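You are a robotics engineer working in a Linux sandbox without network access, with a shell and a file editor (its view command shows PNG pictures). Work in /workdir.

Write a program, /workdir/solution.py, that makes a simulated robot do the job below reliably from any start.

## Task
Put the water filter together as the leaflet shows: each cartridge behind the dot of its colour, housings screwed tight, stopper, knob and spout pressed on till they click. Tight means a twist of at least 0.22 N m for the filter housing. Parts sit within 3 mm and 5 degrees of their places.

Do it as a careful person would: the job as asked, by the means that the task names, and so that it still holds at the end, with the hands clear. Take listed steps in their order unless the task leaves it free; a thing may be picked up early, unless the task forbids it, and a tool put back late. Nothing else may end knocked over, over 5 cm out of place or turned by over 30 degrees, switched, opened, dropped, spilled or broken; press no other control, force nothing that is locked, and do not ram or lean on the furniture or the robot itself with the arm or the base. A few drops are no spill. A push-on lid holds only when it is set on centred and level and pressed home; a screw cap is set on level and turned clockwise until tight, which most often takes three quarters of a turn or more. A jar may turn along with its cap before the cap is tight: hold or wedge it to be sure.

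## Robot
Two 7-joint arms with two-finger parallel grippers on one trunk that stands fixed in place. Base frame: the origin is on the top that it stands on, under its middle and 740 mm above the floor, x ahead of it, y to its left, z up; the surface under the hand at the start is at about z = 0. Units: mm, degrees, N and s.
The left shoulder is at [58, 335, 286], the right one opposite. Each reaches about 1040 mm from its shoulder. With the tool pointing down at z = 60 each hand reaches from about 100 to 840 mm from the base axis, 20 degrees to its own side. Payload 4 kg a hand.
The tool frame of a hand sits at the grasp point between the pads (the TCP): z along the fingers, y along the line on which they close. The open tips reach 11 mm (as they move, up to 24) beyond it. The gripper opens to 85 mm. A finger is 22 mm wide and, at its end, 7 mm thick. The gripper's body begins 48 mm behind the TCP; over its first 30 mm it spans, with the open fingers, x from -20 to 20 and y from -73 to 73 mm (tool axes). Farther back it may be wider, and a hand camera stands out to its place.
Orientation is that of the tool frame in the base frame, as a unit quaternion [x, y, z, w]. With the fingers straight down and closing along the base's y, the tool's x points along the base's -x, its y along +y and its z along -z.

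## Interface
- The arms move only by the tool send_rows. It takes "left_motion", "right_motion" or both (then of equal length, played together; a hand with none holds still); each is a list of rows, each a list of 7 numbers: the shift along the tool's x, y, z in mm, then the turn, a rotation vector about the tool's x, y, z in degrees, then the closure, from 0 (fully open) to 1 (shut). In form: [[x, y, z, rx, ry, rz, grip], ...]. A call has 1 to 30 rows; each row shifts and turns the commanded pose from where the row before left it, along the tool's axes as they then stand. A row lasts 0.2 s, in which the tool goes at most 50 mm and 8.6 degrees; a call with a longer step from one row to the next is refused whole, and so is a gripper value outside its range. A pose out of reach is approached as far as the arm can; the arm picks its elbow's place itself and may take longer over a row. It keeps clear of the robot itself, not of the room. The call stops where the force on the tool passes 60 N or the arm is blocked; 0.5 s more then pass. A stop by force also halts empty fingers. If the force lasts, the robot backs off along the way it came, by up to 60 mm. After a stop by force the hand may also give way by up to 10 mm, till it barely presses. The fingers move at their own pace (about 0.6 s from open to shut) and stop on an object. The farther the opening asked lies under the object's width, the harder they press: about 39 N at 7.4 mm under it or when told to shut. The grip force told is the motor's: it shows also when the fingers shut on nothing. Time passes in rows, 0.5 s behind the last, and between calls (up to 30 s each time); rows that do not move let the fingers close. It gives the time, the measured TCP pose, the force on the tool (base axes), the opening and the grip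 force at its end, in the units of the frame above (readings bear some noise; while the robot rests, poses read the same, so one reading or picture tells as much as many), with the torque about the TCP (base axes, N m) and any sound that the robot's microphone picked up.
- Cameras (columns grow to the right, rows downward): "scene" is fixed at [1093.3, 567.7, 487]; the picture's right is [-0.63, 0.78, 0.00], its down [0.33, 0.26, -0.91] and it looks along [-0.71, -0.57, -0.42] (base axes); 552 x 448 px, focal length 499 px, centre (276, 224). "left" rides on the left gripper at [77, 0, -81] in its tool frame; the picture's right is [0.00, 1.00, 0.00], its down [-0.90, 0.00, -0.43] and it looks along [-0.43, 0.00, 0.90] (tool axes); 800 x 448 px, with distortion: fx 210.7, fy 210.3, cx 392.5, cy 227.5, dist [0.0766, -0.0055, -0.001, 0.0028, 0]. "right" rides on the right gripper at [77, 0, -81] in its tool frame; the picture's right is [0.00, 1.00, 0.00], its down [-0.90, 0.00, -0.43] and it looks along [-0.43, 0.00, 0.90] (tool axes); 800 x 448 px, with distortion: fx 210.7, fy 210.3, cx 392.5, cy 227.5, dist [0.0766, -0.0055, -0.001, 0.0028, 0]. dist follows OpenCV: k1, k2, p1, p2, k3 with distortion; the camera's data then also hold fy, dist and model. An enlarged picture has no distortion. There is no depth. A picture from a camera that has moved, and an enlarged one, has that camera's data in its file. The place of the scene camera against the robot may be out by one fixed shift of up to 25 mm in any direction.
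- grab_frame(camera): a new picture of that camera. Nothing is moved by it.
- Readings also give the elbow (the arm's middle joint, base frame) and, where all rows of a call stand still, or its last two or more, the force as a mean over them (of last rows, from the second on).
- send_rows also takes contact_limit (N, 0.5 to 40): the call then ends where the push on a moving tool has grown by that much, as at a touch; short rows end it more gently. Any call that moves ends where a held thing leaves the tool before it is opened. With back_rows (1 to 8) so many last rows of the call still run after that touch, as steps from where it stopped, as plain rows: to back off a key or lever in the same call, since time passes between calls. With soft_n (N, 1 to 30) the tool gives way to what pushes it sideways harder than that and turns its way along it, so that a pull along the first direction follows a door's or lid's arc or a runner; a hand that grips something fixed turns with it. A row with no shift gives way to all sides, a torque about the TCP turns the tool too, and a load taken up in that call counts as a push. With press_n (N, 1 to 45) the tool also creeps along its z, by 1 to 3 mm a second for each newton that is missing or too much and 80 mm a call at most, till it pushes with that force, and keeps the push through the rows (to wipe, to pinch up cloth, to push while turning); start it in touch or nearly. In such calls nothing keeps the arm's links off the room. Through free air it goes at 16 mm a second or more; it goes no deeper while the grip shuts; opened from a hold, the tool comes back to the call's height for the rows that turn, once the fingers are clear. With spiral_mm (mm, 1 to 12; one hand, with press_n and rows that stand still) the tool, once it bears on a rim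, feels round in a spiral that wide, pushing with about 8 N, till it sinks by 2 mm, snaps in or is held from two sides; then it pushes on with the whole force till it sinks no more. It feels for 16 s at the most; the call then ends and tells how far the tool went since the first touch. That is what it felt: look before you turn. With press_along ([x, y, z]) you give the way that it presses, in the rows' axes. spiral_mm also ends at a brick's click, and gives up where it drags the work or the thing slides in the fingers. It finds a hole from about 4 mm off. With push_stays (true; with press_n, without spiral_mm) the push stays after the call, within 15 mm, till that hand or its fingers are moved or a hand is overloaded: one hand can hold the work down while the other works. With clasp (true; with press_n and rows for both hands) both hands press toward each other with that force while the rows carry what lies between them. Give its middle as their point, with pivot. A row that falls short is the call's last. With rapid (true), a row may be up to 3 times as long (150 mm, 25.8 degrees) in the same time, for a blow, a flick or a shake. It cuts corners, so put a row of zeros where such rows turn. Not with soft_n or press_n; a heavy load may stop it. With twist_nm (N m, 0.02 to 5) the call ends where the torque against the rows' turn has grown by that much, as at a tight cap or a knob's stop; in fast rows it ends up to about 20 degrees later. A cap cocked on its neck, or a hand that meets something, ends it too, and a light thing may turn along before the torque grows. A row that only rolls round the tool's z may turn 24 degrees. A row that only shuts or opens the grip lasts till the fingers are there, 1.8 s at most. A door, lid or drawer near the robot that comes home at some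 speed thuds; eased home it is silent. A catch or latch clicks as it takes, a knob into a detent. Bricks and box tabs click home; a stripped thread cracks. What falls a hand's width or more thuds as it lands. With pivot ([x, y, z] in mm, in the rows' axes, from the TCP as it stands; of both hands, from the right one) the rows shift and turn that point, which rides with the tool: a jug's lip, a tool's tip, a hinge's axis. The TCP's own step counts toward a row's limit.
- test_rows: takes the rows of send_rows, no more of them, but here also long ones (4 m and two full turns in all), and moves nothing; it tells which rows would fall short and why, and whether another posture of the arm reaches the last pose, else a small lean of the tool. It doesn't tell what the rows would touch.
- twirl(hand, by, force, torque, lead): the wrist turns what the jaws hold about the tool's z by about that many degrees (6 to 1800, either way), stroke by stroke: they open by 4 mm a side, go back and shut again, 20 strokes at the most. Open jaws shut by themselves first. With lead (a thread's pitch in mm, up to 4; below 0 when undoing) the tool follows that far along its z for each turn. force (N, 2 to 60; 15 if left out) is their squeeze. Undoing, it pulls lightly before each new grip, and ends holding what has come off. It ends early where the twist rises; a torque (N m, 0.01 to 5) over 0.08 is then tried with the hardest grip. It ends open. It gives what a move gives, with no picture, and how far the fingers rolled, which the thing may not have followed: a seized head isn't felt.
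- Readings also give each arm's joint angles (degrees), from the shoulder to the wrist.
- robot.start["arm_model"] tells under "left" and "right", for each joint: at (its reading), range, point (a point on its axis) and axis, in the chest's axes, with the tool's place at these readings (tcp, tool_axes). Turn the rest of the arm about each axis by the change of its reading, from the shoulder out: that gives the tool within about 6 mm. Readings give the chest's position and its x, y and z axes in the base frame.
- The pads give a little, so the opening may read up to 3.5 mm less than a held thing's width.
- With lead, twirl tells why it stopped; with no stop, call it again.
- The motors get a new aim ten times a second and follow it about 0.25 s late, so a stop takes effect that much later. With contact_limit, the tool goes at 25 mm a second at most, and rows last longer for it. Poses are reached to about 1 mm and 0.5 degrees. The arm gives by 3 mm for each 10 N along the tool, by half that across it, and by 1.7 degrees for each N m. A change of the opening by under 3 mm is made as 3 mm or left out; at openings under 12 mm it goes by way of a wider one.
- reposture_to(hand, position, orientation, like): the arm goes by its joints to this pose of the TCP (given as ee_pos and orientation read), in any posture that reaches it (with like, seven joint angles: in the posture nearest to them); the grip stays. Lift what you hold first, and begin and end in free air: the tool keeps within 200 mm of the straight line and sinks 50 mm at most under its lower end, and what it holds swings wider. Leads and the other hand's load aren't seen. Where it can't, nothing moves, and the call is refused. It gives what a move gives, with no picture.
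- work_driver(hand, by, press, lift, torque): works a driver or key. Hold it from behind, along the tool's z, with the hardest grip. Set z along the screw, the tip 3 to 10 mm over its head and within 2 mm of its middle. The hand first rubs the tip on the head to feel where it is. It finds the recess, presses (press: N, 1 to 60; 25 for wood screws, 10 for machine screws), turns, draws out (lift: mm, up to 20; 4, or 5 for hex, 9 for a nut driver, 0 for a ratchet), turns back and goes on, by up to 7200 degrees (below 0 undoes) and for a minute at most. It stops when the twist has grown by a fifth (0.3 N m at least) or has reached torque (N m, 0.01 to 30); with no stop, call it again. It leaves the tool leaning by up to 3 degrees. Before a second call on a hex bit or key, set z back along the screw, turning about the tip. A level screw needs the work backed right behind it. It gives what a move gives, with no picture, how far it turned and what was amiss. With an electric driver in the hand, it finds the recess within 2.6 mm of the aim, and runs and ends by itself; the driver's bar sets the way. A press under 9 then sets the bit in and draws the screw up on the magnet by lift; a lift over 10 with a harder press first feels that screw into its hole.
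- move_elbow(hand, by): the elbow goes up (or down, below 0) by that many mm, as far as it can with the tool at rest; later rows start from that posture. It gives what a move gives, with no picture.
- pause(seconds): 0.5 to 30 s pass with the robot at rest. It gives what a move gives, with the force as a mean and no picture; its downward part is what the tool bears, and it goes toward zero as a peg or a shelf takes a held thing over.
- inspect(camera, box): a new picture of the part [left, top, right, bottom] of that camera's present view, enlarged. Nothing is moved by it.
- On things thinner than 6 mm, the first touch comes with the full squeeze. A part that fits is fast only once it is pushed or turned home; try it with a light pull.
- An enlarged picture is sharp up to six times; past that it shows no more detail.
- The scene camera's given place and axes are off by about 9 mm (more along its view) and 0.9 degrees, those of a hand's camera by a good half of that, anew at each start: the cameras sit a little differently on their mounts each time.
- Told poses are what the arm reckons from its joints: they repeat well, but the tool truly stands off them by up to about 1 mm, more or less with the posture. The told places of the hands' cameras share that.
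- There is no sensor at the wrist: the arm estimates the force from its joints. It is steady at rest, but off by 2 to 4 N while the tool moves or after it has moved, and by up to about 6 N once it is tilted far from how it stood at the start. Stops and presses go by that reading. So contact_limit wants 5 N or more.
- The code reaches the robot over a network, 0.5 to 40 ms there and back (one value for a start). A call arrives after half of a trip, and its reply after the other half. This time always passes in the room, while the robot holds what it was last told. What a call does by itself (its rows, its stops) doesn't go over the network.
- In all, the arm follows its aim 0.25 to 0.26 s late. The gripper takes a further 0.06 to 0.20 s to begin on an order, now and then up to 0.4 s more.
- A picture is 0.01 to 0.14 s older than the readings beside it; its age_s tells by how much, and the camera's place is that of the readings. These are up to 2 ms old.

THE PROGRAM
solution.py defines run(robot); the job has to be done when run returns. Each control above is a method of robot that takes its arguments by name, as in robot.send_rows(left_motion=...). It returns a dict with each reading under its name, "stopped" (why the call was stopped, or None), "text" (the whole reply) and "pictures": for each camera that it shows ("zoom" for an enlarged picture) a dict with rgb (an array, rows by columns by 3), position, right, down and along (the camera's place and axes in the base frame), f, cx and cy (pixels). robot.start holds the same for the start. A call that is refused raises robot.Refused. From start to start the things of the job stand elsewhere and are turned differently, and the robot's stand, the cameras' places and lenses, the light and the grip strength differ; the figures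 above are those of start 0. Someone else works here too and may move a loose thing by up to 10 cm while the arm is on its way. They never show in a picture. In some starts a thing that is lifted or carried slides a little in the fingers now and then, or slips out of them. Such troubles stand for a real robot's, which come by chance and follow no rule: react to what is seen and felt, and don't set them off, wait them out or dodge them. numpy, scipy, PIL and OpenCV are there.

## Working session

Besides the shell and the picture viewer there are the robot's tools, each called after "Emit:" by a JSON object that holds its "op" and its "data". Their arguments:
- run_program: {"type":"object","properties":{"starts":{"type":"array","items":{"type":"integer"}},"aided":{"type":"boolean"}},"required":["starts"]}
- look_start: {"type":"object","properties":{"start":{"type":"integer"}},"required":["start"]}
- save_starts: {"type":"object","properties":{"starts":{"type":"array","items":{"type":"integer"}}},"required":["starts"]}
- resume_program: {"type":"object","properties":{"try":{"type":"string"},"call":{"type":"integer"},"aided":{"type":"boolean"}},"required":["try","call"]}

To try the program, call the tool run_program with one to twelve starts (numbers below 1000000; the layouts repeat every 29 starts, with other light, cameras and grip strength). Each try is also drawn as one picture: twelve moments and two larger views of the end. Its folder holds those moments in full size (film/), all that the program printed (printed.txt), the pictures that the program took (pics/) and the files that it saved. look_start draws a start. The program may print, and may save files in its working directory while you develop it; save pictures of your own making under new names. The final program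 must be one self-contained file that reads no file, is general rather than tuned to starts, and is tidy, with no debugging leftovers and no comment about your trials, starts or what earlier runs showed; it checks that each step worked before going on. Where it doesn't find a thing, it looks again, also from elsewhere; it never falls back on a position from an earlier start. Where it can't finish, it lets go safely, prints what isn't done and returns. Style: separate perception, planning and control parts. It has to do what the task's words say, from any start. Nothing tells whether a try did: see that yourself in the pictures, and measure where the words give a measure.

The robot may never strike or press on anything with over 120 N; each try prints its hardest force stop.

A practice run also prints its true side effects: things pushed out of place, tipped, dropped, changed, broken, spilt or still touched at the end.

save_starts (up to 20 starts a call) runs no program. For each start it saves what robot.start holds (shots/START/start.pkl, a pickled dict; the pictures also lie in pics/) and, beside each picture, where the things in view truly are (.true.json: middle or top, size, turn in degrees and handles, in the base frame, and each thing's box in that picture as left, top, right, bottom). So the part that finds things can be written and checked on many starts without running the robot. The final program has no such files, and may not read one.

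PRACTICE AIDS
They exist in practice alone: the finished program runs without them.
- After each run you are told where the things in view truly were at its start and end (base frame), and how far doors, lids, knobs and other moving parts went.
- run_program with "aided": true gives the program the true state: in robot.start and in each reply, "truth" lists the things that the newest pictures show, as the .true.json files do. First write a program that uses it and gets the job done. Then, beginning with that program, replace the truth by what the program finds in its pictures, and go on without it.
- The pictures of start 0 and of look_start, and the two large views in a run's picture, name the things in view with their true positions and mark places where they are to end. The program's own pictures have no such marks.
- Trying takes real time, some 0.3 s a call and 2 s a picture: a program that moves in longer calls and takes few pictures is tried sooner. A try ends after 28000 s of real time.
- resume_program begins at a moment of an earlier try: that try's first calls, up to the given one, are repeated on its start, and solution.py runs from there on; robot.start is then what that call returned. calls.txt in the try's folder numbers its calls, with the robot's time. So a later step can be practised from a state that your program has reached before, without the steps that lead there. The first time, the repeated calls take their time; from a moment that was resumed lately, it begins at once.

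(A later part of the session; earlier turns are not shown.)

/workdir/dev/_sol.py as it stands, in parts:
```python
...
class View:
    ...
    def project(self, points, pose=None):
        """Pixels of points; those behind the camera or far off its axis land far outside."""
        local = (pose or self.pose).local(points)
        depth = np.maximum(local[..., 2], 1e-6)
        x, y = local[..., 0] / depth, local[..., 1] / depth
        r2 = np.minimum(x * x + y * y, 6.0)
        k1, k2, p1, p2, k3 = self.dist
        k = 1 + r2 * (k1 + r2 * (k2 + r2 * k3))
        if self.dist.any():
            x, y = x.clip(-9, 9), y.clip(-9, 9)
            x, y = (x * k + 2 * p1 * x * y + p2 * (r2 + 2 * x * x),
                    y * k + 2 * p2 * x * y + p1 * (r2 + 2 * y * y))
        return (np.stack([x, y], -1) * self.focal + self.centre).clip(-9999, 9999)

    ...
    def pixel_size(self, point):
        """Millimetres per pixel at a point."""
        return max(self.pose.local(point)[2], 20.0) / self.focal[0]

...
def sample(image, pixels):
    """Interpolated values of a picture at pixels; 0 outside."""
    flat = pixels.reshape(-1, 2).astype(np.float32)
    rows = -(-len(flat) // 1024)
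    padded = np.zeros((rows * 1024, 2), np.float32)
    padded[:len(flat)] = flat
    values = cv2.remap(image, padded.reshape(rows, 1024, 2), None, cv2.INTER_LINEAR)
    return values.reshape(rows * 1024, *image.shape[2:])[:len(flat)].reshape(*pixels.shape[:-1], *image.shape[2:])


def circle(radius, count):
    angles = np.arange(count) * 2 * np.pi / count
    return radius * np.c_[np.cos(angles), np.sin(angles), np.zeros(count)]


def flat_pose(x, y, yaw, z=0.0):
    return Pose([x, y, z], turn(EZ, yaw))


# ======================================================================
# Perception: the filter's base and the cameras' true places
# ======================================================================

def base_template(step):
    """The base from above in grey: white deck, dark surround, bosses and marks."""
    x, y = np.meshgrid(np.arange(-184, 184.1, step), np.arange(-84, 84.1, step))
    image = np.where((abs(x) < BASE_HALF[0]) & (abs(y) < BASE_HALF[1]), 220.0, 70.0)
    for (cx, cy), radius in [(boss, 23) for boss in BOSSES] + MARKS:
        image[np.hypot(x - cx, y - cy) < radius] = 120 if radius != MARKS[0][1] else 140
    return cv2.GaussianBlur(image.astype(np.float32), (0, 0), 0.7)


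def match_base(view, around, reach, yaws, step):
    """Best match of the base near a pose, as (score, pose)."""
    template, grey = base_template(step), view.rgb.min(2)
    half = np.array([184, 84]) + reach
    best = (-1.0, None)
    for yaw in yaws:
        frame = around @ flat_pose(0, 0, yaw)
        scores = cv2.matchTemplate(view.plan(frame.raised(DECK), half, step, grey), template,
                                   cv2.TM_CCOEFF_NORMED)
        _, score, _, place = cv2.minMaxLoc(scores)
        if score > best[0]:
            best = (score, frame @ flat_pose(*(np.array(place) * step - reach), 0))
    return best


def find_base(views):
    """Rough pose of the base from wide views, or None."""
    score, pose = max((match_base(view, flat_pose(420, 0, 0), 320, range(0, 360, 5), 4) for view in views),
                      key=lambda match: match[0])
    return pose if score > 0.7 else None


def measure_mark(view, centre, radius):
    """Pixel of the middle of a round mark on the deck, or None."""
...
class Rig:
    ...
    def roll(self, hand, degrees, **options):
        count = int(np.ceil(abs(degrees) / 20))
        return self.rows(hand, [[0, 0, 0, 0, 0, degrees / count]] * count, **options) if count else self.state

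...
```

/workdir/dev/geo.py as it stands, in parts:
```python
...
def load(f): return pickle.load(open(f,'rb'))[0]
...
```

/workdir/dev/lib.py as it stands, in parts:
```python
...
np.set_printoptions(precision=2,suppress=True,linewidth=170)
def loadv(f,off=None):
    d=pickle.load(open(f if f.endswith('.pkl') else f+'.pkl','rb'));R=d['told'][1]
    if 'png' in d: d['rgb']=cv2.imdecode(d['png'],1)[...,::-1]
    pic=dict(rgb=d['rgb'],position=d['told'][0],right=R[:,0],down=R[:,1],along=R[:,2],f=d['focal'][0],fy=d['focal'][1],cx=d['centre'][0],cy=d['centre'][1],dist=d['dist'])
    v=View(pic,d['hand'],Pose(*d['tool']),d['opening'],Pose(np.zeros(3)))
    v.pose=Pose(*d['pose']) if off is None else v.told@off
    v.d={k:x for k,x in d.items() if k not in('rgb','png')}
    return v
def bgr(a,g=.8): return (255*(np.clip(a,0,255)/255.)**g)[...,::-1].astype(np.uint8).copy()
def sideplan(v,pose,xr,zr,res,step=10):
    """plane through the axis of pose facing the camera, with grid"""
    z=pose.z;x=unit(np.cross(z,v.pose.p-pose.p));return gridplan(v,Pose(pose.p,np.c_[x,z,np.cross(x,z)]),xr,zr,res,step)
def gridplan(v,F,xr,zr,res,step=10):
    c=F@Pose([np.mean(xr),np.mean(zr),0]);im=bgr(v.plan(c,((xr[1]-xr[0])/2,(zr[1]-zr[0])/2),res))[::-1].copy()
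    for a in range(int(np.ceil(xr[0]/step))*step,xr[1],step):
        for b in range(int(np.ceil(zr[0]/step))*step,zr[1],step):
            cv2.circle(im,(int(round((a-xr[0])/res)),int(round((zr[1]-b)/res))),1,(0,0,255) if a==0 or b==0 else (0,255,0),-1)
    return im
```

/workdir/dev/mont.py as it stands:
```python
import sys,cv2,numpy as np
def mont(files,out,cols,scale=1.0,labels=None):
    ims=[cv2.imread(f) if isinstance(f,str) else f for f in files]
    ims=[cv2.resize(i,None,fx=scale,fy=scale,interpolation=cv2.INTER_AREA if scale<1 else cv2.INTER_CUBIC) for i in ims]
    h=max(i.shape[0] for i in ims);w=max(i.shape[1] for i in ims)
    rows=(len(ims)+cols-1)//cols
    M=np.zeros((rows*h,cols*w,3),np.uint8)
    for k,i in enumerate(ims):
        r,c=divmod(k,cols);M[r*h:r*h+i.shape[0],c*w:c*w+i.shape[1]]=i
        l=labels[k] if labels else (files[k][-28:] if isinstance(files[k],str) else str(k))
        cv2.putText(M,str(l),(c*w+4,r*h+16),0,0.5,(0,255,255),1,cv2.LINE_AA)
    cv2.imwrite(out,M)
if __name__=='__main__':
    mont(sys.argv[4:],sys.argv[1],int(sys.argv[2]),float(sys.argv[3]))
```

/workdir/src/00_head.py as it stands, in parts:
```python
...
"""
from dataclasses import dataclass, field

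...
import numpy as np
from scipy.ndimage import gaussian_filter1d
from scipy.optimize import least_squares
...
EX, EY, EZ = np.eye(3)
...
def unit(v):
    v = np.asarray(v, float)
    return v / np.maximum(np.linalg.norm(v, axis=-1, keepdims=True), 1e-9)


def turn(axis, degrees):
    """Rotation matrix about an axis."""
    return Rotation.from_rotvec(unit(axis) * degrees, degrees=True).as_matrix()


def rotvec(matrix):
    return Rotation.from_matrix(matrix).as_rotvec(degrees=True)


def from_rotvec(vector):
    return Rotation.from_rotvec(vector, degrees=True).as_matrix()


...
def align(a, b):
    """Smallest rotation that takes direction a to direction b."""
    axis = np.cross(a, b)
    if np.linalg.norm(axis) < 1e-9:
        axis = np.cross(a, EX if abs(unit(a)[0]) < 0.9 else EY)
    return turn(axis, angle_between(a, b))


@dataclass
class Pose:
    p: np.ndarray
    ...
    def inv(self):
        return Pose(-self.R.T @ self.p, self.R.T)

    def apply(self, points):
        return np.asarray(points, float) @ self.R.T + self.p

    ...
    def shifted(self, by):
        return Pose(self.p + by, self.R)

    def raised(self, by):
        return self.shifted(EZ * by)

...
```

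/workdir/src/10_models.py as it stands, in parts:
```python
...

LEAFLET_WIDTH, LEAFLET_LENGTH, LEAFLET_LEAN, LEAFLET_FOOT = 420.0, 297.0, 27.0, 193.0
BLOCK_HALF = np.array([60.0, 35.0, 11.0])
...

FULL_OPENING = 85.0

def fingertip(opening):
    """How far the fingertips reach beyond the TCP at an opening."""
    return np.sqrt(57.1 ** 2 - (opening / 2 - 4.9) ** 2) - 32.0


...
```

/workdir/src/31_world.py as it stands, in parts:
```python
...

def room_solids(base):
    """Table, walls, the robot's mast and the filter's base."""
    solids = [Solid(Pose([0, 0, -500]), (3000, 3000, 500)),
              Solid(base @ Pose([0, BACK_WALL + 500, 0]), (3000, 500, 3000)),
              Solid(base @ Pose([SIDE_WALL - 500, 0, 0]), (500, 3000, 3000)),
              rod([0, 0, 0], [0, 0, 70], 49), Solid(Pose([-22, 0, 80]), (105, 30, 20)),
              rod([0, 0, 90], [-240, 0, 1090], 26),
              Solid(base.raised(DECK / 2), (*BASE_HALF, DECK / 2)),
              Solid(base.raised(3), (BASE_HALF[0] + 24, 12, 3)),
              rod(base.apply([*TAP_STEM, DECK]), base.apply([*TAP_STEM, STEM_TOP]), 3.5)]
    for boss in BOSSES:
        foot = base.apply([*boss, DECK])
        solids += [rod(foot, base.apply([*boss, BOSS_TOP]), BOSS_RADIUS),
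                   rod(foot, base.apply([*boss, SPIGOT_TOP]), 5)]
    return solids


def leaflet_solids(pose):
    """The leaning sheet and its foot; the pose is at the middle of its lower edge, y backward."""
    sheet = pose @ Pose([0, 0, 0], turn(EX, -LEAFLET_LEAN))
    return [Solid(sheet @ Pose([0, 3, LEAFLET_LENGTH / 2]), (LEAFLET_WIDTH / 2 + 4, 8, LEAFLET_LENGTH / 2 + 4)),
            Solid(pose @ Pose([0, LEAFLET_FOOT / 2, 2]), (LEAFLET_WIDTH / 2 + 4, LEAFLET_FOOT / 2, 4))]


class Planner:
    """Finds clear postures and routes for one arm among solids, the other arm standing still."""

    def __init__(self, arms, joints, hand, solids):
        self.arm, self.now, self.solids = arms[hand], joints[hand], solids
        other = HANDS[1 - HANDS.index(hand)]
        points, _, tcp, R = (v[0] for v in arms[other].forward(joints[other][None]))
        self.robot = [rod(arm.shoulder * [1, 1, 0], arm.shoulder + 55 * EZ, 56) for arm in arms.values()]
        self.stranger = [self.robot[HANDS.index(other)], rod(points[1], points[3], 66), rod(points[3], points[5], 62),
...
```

View /workdir/dev/o/m.png

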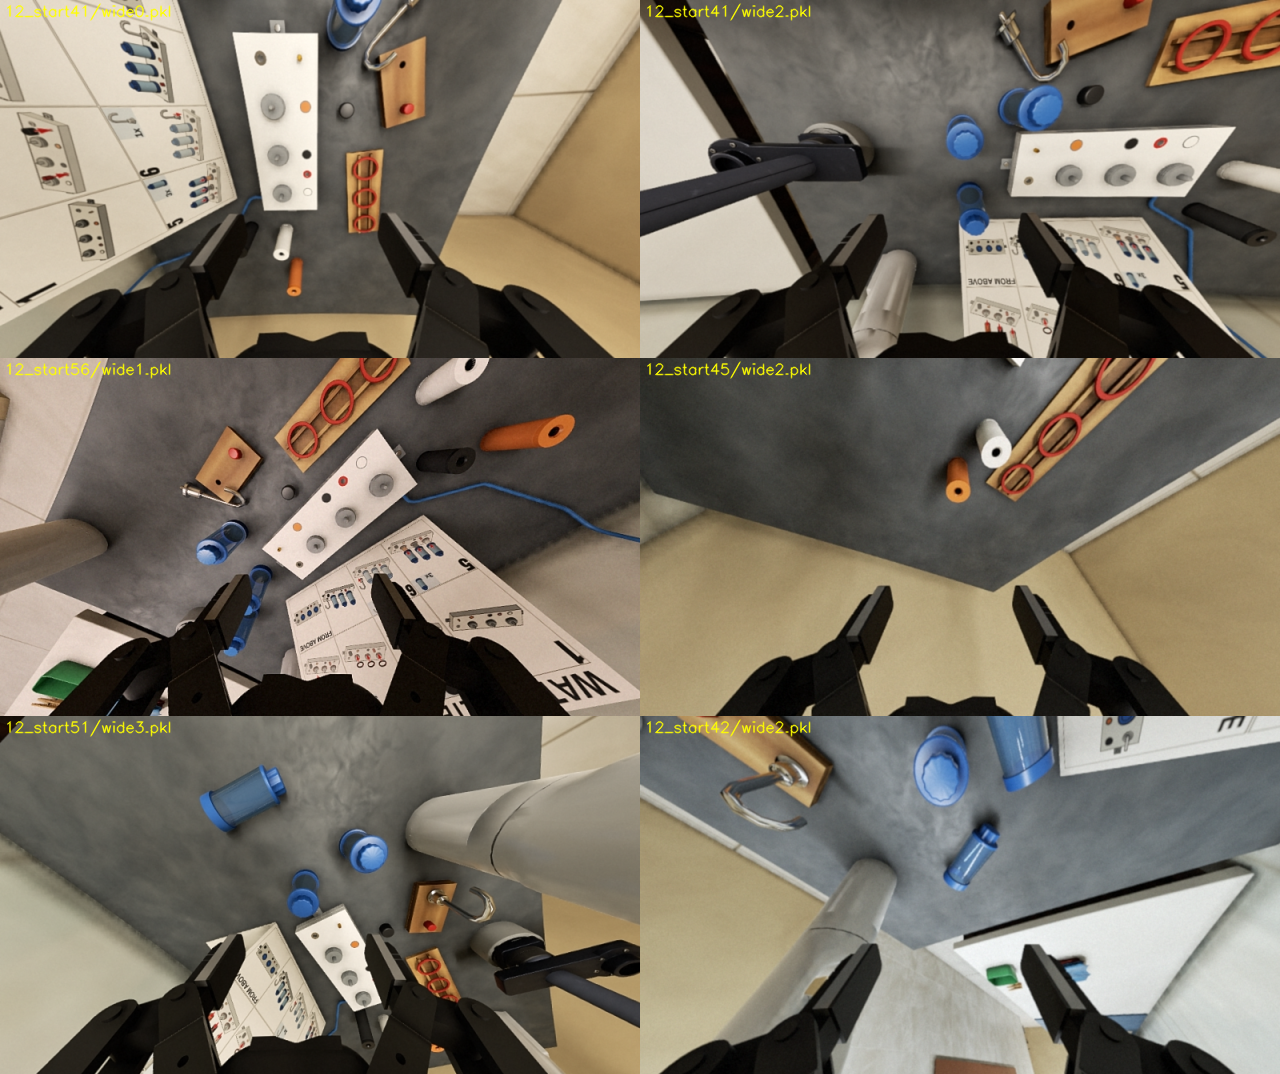

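```bash
cd /workdir; python3 - <<'E'
# move Solid/rod/clearance into the geometry part
s=open('src/31_world.py').read()
a=s.index('@dataclass\nclass Solid');b=s.index('def room_solids')
s=s[:a]+s[b:]
a=s.index('def leaflet_solids');b=s.index('class Planner')
s=s[:a]+s[b:]
open('src/31_world.py','w').write(s)
h=open('src/00_head.py').read()
h=h.replace('''    def raised(self, by):''','''    def turned(self, rotation, about):
        """The pose after a rotation about a point, both given in the outer frame."""
        return Pose(about + rotation @ (self.p - about), rotation @ self.R)

    def raised(self, by):''')
h+='''
def flat_pose(x, y, yaw, z=0.0):
    return Pose([x, y, z], turn(EZ, yaw))


def circle(radius, count):
    angles = np.arange(count) * 2 * np.pi / count
    return radius * np.c_[np.cos(angles), np.sin(angles), np.zeros(count)]


@dataclass
class Solid:
    """A box, or a cylinder along its own z that may be bored through, given by half sizes."""
    pose: Pose
    half: tuple
    round: bool = False
    bore: float = -np.inf

    def placed(self, pose):
        return replace(self, pose=pose @ self.pose)

    def distance(self, points):
        x, y, z = np.moveaxis(np.abs(self.pose.local(points)), -1, 0)
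        if self.round:
            radius = np.hypot(x, y)
            gaps = np.maximum(radius - self.half[0], self.bore - radius), z - self.half[2]
        else:
            gaps = x - self.half[0], y - self.half[1], z - self.half[2]
        return np.sqrt(sum(np.maximum(gap, 0) ** 2 for gap in gaps)) + np.minimum(np.maximum.reduce(gaps), 0)


def rod(a, b, radius, bore=-np.inf):
    a, b = np.asarray(a, float), np.asarray(b, float)
    return Solid(Pose((a + b) / 2, align(EZ, b - a)), (radius, radius, np.linalg.norm(b - a) / 2), True, bore)


def clearance(solids, centres, radii, enough=60.0):
    """Least distance of each set of spheres from the solids, told up to `enough`."""
    least = np.full(centres.shape[:-2], enough)
    flat = centres.reshape(-1, 3)
    low, high = flat.min(0), flat.max(0)
    for solid in solids:
        away = np.linalg.norm(solid.pose.p - solid.pose.p.clip(low, high))
        if away < np.linalg.norm(solid.half) + np.max(radii) + enough:
            least = np.minimum(least, (solid.distance(centres) - radii).min(-1))
    return least

'''
h=h.replace('import dataclass, field','import dataclass, field, replace')
open('src/00_head.py','w').write(h)
v=open('src/20_views.py').read()
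v=v[:v.index('def circle')].rstrip()+'\n\n'
open('src/20_views.py','w').write(v)
m=open('src/10_models.py').read()
a=m.index('LEAFLET_WIDTH, ');b=m.index('FULL_OPENING =')
m=m[:a]+m[b:]
open('src/10_models.py','w').write(m)
E
cat > src/11_kinds.py <<'E'

@dataclass(eq=False)
class Kind:
    """Shape and colour of a thing in its own frame: origin under its middle, z up as it is mounted."""
    name: str
    colour: str
    solids: list
    rims: list = ()         # circles about z that show as edges: (z, radius)
    reversible: bool = False
    round: bool = True

    @property
    def balls(self):
        """Spheres that cover the thing, as rows of x, y, z, radius."""
        return np.array([[*solid.pose.apply(EZ * z), solid.half[0]] for solid in self.solids
                         for z in np.linspace(-1, 1, 2 + int(solid.half[2] / solid.half[0] / 1.5))
                         * max(solid.half[2] - solid.half[0] / 2, 0)])

    @property
    def middle(self):
        return np.average([solid.pose.p for solid in self.solids], 0, [np.prod(solid.half) for solid in self.solids])

    @property
    def hull(self):
        """Points on the thing that span it."""
        square = np.array([[1, 1, 0], [1, -1, 0], [-1, -1, 0], [-1, 1, 0]])
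        return np.vstack([solid.pose.apply(((circle(1, 12) if solid.round else square) + EZ * end) * solid.half)
                          for solid in self.solids for end in (-1, 1)])


def stack(*discs):
    """Cylinders about z from (radius, bottom, top)."""
    return [rod(EZ * bottom, EZ * top, radius) for radius, bottom, top in discs]


def spout_arch():
    bends = np.radians(np.arange(0, 181, 36))
    line = [[0, 0, 40], *np.c_[22.3 * (1 - np.cos(bends)), 0 * bends, 97.5 + 22.3 * np.sin(bends)], [44.6, 0, 86]]
    return [rod(a, b, 4.8) for a, b in zip(line, line[1:])]


KNOB = Kind("knob", "grey", stack((14.5, 0, 21)), [(0, 14.5), (20.5, 14.5), (0, 3.6)])
STOPPER = Kind("stopper", "red", stack((3.8, 0, 11), (8.8, 11, 29)), [(11, 8.8), (29, 8.8)])
RING = Kind("ring", "red", [rod([0, 0, 0], [0, 0, 4], 28, 22.5)], [(0, 28), (4, 28), (0, 22.5), (4, 22.5)], True)
CARTRIDGES = {colour: Kind(colour + " cartridge", colour, stack((17.6, 0, 88)),
                           [(0, 17.6), (88, 17.6), (0, 5.4), (88, 5.4)], True)
              for colour in ("white", "black", "orange")}
HOUSING = Kind("housing", "blue", stack((28.5, 0, 17), (26.3, 17, 102), (26.7, 102, 108), (16.6, 108, 124)),
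               [(0, 28.5), (17, 28.5), (0, 23), (102, 26.7), (108, 26.7), (124, 16.6)])
SPOUT = Kind("spout", "any", stack((3.8, 0, 11), (16, 11, 16.5), (10.7, 16.5, 40)) + spout_arch(),
             [(11, 16), (16.5, 16), (40, 10.7)], round=False)
BLOCK = Kind("block", "wood", [Solid(Pose([0, 0, 11]), (60, 35, 11))], round=False)
BOARD = Kind("board", "wood", [Solid(Pose([0, 0, 4]), (115, 40, 4))]
             + [Solid(Pose([0, y, 12.5]), (105, 2.5, 4.5)) for y in (-12, 12)], round=False)
LEAFLET = Kind("leaflet", "white", [Solid(Pose([0, 0, 0], turn(EX, -27)) @ Pose([0, 1, 148.5]), (210, 1, 148.5))],
               round=False)
BLOCK_HOLES, BLOCK_HOLE_FLOOR, RIB_TOP = np.array([[-35.0, 0.0], [35.0, 0.0]]), 11.0, 17.0

E
cat > src/20_views.py <<'E'

# ======================================================================
# Perception: pictures
# ======================================================================

def ramp(values, low, high):
    return np.clip((values - low) / (high - low), 0, 1)


def sample(image, pixels):
    """Interpolated values of a picture at pixels; 0 outside."""
    flat = pixels.reshape(-1, 2)
    padded = np.zeros((-(-len(flat) // 1024), 1024, 2), np.float32)
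    padded.reshape(-1, 2)[:len(flat)] = flat
    values = cv2.remap(image, padded, None, cv2.INTER_LINEAR).reshape(-1, *image.shape[2:])
    return values[:len(flat)].reshape(*pixels.shape[:-1], *image.shape[2:])


def colour_match(rgb, colour):
    """How well each pixel of a picture fits a colour's name, from 0 to 1."""
    hue, saturation, value = np.moveaxis(cv2.cvtColor(rgb, cv2.COLOR_RGB2HSV), -1, 0)

    def near(centre, width):
        return ramp(np.abs((hue - centre + 180) % 360 - 180), width + 8, width) * ramp(value, 15, 30)

    plain = ramp(saturation * value / (value + 30), 0.3, 0.18)
    return {"blue": lambda: near(214, 16) * ramp(saturation, 0.12, 0.25),
            "red": lambda: near(2, 9) * ramp(saturation, 0.2, 0.35),
            "orange": lambda: near(24, 9) * ramp(saturation, 0.5, 0.68),
            "wood": lambda: near(31, 10) * ramp(saturation, 0.2, 0.35),
            "white": lambda: plain * ramp(value, 100, 150),
            "black": lambda: plain * ramp(value, 90, 50),
            "grey": lambda: plain * ramp(value, 200, 160),
            "any": lambda: np.ones_like(value)}[colour]()


@dataclass(eq=False)
class View:
    """A picture with the pose and lens of its camera; `free` is 0 where the fingers cover it."""
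    rgb: np.ndarray
    pose: Pose
    focal: np.ndarray
    centre: np.ndarray
    dist: np.ndarray = None
    free: np.ndarray = None
    hand: str = None
    told: Pose = None
    maps: dict = field(default_factory=dict, init=False)

    @property
    def size(self):
        return np.array(self.rgb.shape[1::-1])

    def project(self, points, pose=None):
        """Pixels of points; those behind the camera or far off its axis land far outside."""
        local = (pose or self.pose).local(points)
        depth = np.maximum(local[..., 2], 1e-6)
        x, y = local[..., 0] / depth, local[..., 1] / depth
        if self.dist is not None:
            k1, k2, p1, p2, k3 = self.dist
            x, y = x.clip(-9, 9), y.clip(-9, 9)
            r2 = np.minimum(x * x + y * y, 6.0)
            k = 1 + r2 * (k1 + r2 * (k2 + r2 * k3))
            x, y = (x * k + 2 * p1 * x * y + p2 * (r2 + 2 * x * x),
                    y * k + 2 * p2 * x * y + p1 * (r2 + 2 * y * y))
        return (np.stack([x, y], -1) * self.focal + self.centre).clip(-9999, 9999)

    def sees(self, points):
        return sample(self.free, self.project(points)) > 0.99

    def pixel_size(self, point):
        """Millimetres per pixel at a point."""
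        return max(self.pose.local(point)[2], 20.0) / self.focal[0]

    def plan(self, frame, half, step, image):
        """A picture of this view as seen from straight above a frame's x-y plane; y grows with the rows."""
        x, y = (np.arange(-h, h + step / 2, step) for h in half)
        grid = np.stack([*np.meshgrid(x, y), np.zeros((len(y), len(x)))], -1)
        return cv2.remap(image, self.project(frame.apply(grid)).astype(np.float32), None, cv2.INTER_LINEAR)

    def overhead(self, frame, half=(720, 520), step=2.0):
        """The view as if the camera looked straight down on a frame's x-y plane."""
        if "overhead" not in self.maps:
            eye = frame.local(self.pose.p)
            rgb, free = (self.plan(frame, half, step, image)[::-1].copy() for image in (self.rgb, self.free))
            centre = (np.array(half) + eye[:2] * [1, -1]) / step
            rows, columns = np.indices(free.shape)
            steep = np.hypot(columns - centre[0], rows - centre[1]) < 1.9 * eye[2] / step
            free = cv2.erode(((free > 0.99) & steep).astype(np.float32), np.ones((5, 5)), borderValue=0)
            self.maps["overhead"] = View(rgb, Pose(self.pose.p, frame.R * [1, -1, -1]),
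                                         np.full(2, eye[2] / step), centre, free=free)
        return self.maps["overhead"]

    def reduced(self, times):
        """The view at half its size, that many times over."""
        if times <= 0:
            return self
        if "half" not in self.maps:
            rgb, free = (cv2.resize(image[:image.shape[0] // 2 * 2, :image.shape[1] // 2 * 2], None, fx=0.5, fy=0.5,
                                    interpolation=cv2.INTER_AREA) for image in (self.rgb, self.free))
            self.maps["half"] = replace(self, rgb=rgb, free=free, focal=self.focal / 2, centre=self.centre / 2 - 0.25)
        return self.maps["half"].reduced(times - 1)

    def colour(self, name):
        if name not in self.maps:
            self.maps[name] = colour_match(cv2.GaussianBlur(self.rgb, (0, 0), 0.7), name) * self.free
        return self.maps[name]

    def edges(self, blur):
        """Edges of any contrast as unit vectors at twice their normal's angle, and `free`, as three layers."""
        if blur not in self.maps:
            image = cv2.GaussianBlur(np.sqrt(self.rgb + 8), (0, 0), 0.7)
            gx, gy = (cv2.Scharr(image, -1, *order) / 32 for order in ((1, 0), (0, 1)))
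            xx, yy, xy = (gx * gx).sum(2), (gy * gy).sum(2), (gx * gy).sum(2)
            floor = np.clip(6 * np.median((xx + yy)[self.free > 0]), 0.006, 0.06) if self.free.any() else 1.0
            scale = self.free / (cv2.GaussianBlur(xx + yy, (0, 0), 2) + floor)
            layers = cv2.GaussianBlur(np.dstack([xx - yy, 2 * xy]) * scale[..., None], (0, 0), blur)
            layers *= 0.5 * np.hypot(blur, 0.9)
            layers /= np.maximum(np.linalg.norm(layers, axis=2, keepdims=True) / 1.2, 1)
            self.maps[blur] = np.dstack([layers, self.free]).astype(np.float32)
        return self.maps[blur]


def hand_view(picture, hand, tool, opening, offset, gains):
    """View from a hand's camera, given its offset from the told place and its colour gains."""
    axes = np.c_[picture["right"], picture["down"], picture["along"]]
    told = Pose(picture["position"], Rotation.from_matrix(axes).as_matrix())
    view = View((picture["rgb"] * gains).astype(np.float32), told @ offset,
                np.array([picture["f"], picture.get("fy", picture["f"])]), np.array([picture["cx"], picture["cy"]]),
                picture.get("dist"), hand=hand, told=told)
    tip, y = fingertip(opening), opening / 2
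    limbs = [[(x, b, z) for x in (-12, 12) for b, z in
              ((y - 0.5, tip + 1), (y + 9, tip + 1), (y - 0.5, tip - 40), (y + 17, tip - 30))],
             [(x, b, z) for x in (-20, 20) for b, z in
              ((y - 1, tip - 38), (y + 17, tip - 28), (y + 36, tip - 48), (76, -60), (8, -65))],
             [(x, b, z) for x in (-22, 22) for b in (-35, 35) for z in (-46, -62)]]
    mask = np.pad(np.ones(view.size[::-1] - 4, np.uint8), 2)
    for limb in limbs:
        for side in (1, -1):
            pixels = view.project(tool.apply(np.array(limb) * [1, side, 1]))
            cv2.fillConvexPoly(mask, cv2.convexHull(pixels.astype(np.int32)), 0)
    view.free = mask.astype(np.float32)
    return view

E
cat > src/22_fit.py <<'E'

# ======================================================================
# Perception: finding things by their outlines
# ======================================================================

def unhidden(points, eye, solids, depth=0.3):
    """Which points can be seen from the eye past the solids."""
    ahead = points[:, None] + unit(eye - points)[:, None] * np.array(
        [0.7, 1.5, 3, 5, 8, 12, 17, 24, 33, 45, 60, 80, 105, 135, 170])[:, None]
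    return clearance(solids, ahead, 0.0, enough=0.0) > -depth


def outline(kind, pose, eye, count):
    """About `count` points and tangents, in the thing's own frame, of the edges seen from the eye."""
    eye, lines = pose.local(eye), []
    for solid in kind.solids:
        if solid.round:
            toward = solid.pose.local(eye) * [1, 1, 0]
            share = solid.half[0] / max(np.linalg.norm(toward), 1e-6)
            if share < 1 and solid.half[2] > 2.5:
                for side in (1, -1):
                    foot = solid.half[0] * (share * unit(toward)
                                            + side * np.sqrt(1 - share ** 2) * np.cross(EZ, unit(toward)))
                    lines.append(solid.pose.apply([foot - EZ * solid.half[2], foot + EZ * solid.half[2]]))
        else:
            lines += [solid.pose.apply(np.roll([[-1, a, b], [1, a, b]], axis, 1) * solid.half)
                      for axis in range(3) for a in (-1, 1) for b in (-1, 1)]
    length = sum(np.linalg.norm(b - a) for a, b in lines) + sum(2 * np.pi * radius for _, radius in kind.rims)
    spacing, points, tangents = 0.7 * length / count, [], []
    for a, b in lines:
        n = int(round(np.linalg.norm(b - a) / spacing))
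        points.append(a + (np.arange(n)[:, None] + 0.5) / max(n, 1) * (b - a))
        tangents.append(np.tile(unit(b - a), (n, 1)))
    for z, radius in kind.rims:
        spokes = circle(1, max(6, int(2 * np.pi * radius / spacing)))
        points.append(radius * spokes + EZ * z)
        tangents.append(np.cross(EZ, spokes))
    points, tangents = np.vstack(points), np.vstack(tangents)
    slant = np.linalg.norm(np.cross(tangents, unit(eye - points)), axis=1)
    keep = unhidden(points, eye, kind.solids) & (slant > 0.25)
    return points[keep], tangents[keep]


def edge_codes(view, pose, points, tangents):
    """What View.edges holds where an edge runs along each tangent."""
    along = unit(view.project(pose.apply(points + tangents)) - view.project(pose.apply(points)))
    return np.c_[along[:, 1] ** 2 - along[:, 0] ** 2, -2 * along[:, 0] * along[:, 1]].astype(np.float32)


def filling(kind):
    """Points within a thing, where a picture shows its colour."""
    if kind is RING:
        return circle(25.2, 12) + EZ * 2
    hull = kind.hull
    return kind.middle + 0.6 * (hull[::max(1, len(hull) // 12) | 1] - kind.middle)


def scan(kind, overheads, pose, frame, shifts):
    """Scores of a thing shifted over a grid along the frame's x and y."""
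    def gather(view, image, points):
        pixels, scale = view.project(points), view.focal[0] / view.pose.local(points)[:, 2:].clip(30)
        columns = np.rint(pixels[:, :1] + scale * shifts).astype(int).clip(0, view.size[0] - 1)
        rows = np.rint(pixels[:, 1:] - scale * shifts).astype(int).clip(0, view.size[1] - 1)
        return image.reshape(-1, *image.shape[2:]).take(columns[:, :, None] + view.size[0] * rows[:, None], 0)

    inner = pose.apply(filling(kind))
    shown = [gather(view, view.free, inner).mean(0) for view in overheads]
    best = np.argsort([-seen.mean() * unit(view.pose.p - pose.p)[2] for view, seen in zip(overheads, shown)])[:4]
    views = [overheads[i] for i in best if shown[i].max() > 0.5]
    colour = sum(gather(view, view.colour(kind.colour), inner).mean(0) for view in views)
    colour = colour / (sum(shown[i] for i in best) + 0.1)
    if colour.max() < 0.3:
        return 0 * colour
    total, seen = 0, 0.4
    for view in views:
        points, tangents = outline(kind, pose, view.pose.p, 70)
        found = gather(view, view.edges(1.2), pose.apply(points))
        total = total + np.einsum("nxyc,nc->xy", found[..., :2], edge_codes(view, pose, points, tangents)) / len(points)
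        seen = seen + found[..., 2].mean(0)
    return total / seen * colour


def search(kind, views, frame, area, rests, count):
    """Likely poses of a thing, best first, among the rests moved about an area (low and high corner) of the frame."""
    step, reach = (12.0, 120.0) if kind is LEAFLET else (3.0, 60.0)
    shifts, found = np.arange(-reach, reach + 1, step / (2 if kind is LEAFLET else 1)), []
    overheads = [view.overhead(frame) for view in views]
    low, high = np.array(area, float)
    tiles = [low[i] + (np.arange(n) + 0.5) * (high - low)[i] / n
             for i, n in enumerate(np.ceil((high - low) / (2 * reach)).astype(int))]
    for x in tiles[0]:
        for y in tiles[1]:
            poses = [frame @ Pose([x, y, 0]) @ rest for rest in rests]
            scores = np.array([scan(kind, overheads, pose, frame, shifts) for pose in poses])
            best = scores.max(0)
            for i, j in np.argwhere((best == maximum_filter(best, 7)) & (best > 0.1)):
                found.append((best[i, j], poses[scores[:, i, j].argmax()].shifted(frame.R @ [shifts[i], shifts[j], 0])))
    return sorted(found, key=lambda match: -match[0])[:count]


def fit(kind, views, prior, spread, axes, hiders=(), start=None, coarse=2.0, fine=0.0):
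    """Pose that lays a thing's outline on the edges in the views, and the share of it that lies on one.

    `spread` tells by how many mm and degrees, along and about the given axes, the thing may be off
    `prior`. The search draws poses at random and narrows in on the best, in ever finer pictures.
    """
    chance, middle = np.random.default_rng(0), prior.apply(kind.middle)
    spread, mean, scatter = np.array(spread, float), np.zeros(6), np.eye(6)
    if start is not None:
        mean = np.r_[start.apply(kind.middle) - middle, rotvec(start.R @ prior.R.T)].reshape(2, 3) @ axes
        mean = mean.ravel() / np.maximum(spread, 1e-6)

    def poses(draws):
        moves = (draws * spread).reshape(-1, 2, 3) @ axes.T
        turns = from_rotvec(moves[:, 1])
        return middle + moves[:, 0] + turns @ (prior.p - middle), turns @ prior.R

    def prepare(pose, size, blur):
        prepared = []
        for view in views:
            view = view.reduced(int(round(np.log2(max(size, 1e-3) / view.pixel_size(middle)))))
            points, tangents = outline(kind, pose, view.pose.p, 160)
            keep = unhidden(pose.apply(points), view.pose.p, hiders, 1.0) & view.sees(pose.apply(points))
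            if keep.sum() > 12:
                prepared.append((view, view.edges(blur), points[keep], edge_codes(view, pose, points, tangents)[keep]))
        return prepared

    def match(prepared, p, R):
        return np.hstack([(sample(edges, view.project(p[:, None] + points @ R.transpose(0, 2, 1)))[..., :2]
                           * codes).sum(-1) for view, edges, points, codes in prepared])

    pose = start or prior
    for size, blur in [(coarse, 1.2), (coarse / 2, 1.2), (max(fine, coarse / 4), 0.8)] + [(fine, 0.8)] * (fine > 0):
        prepared = prepare(pose, size, blur)
        if not prepared:
            return prior, 0.0
        for _ in range(5):
            draws = chance.multivariate_normal(mean, scatter, 300)
            scores = match(prepared, *poses(draws)).mean(1) - 0.02 * np.log1p(draws ** 2).sum(1)
            elite = draws[np.argsort(-scores)[:30]]
            scatter = 0.3 * scatter + 0.7 * (elite - mean).T @ (elite - mean) / len(elite)
            mean = elite.mean(0)
        pose = Pose(*(value[0] for value in poses(mean[None])))
    return pose, float(ramp(match(prepared, pose.p[None], pose.R[None]), 0.1, 0.6).mean())


def colour_share(kind, views, pose):
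    inner = pose.apply(filling(kind))
    shown = sum(view.sees(inner).sum() for view in views)
    return sum(sample(view.colour(kind.colour), view.project(inner)).sum() for view in views) / (shown + 1e-3)

E
sed -i 's/from scipy.ndimage import gaussian_filter1d/from scipy.ndimage import gaussian_filter1d, maximum_filter/' src/00_head.py
python3 - <<'E'
s=open('/workdir/dev/lib.py').read()
a=s.index('def loadv');b=s.index('def bgr')
s=s[:a]+'''def loadv(f,off=None):
    d=pickle.load(open(f if f.endswith('.pkl') else f+'.pkl','rb'));R=d['told'][1]
    if 'png' in d: d['rgb']=cv2.imdecode(d['png'],1)[...,::-1]
    told=Pose(*d['told'])
    if 'mask' in d: v=View(d['rgb'].astype(np.float32),Pose(*d['pose']),d['focal'],d['centre'],d['dist'],cv2.imdecode(d['mask'],0).astype(np.float32),d['hand'],told)
    else:
        pic=dict(rgb=d['rgb'],position=d['told'][0],right=R[:,0],down=R[:,1],along=R[:,2],f=d['focal'][0],fy=d['focal'][1],cx=d['centre'][0],cy=d['centre'][1],dist=d['dist'] if d['dist'].any() else None)
        v=hand_view(pic,d['hand'],Pose(*d['tool']),d['opening'],told.inv()@Pose(*d['pose']) if off is None else off,1.0)
    v.d={k:x for k,x in d.items() if k not in('rgb','png','mask')}
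    return v
def draw(v,kind,pose,im=None,col=(0,255,0),hiders=()):
    im=bgr(v.rgb) if im is None else im
    p,t=outline(kind,pose,v.pose.p,200);P=pose.apply(p);P=P[unhidden(P,v.pose.p,hiders,1.0)]
    for q in v.project(P): cv2.circle(im,(int(round(q[0]*8)),int(round(q[1]*8))),6,col,-1,cv2.LINE_AA,3)
    return im
KN={'tap knob':KNOB,'drain stopper':STOPPER,'sealing ring':RING,'filter housing':HOUSING,'filter spout':SPOUT,'small block':BLOCK,'ribbed board':BOARD,'filter leaflet':LEAFLET,**{c+' cartridge':k for c,k in CARTRIDGES.items()}}
def truth_centre(kind,pose):
    if kind is LEAFLET: return pose.apply([0,96.5,133])
    h=kind.hull;return pose.apply((h.min(0)+h.max(0))/2)
'''+s[b:]
s=s.replace("res))[::-1]","res,v.rgb))[::-1]")
open('/workdir/dev/lib.py','w').write(s)
E
cat > dev/t7.py <<'E'
import sys;sys.path.insert(0,'dev')
from lib import *
v=loadv('runs/012_start41/wide2');W=pickle.load(open('runs/012_start41/world.pkl','rb'));B=Pose(*W['base'])
def ev(v,b):
    e=v.edges(b);m=np.hypot(e[...,0],e[...,1]);h=(np.degrees(np.arctan2(e[...,1],e[...,0]))%360).astype(np.float32)
    return (cv2.cvtColor(np.dstack([h,np.ones_like(m)*.7,m.clip(0,1)]),cv2.COLOR_HSV2BGR)*255).astype(np.uint8)
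o=v.overhead(B);z=loadv('runs/012_start41/filter_spout_0_0');k=loadv('runs/012_start41/tap_knob_0_1')
fm=lambda v:(bgr(v.rgb)*(0.5+0.5*v.free[...,None])).astype(np.uint8)
mont([fm(v),ev(o,1.2)[40:488],fm(z),ev(z,.8),fm(k),ev(k,.8)],'dev/o/m.png',2,.7)
E
python3 dev/t7.py
```

```text
(no output)
```

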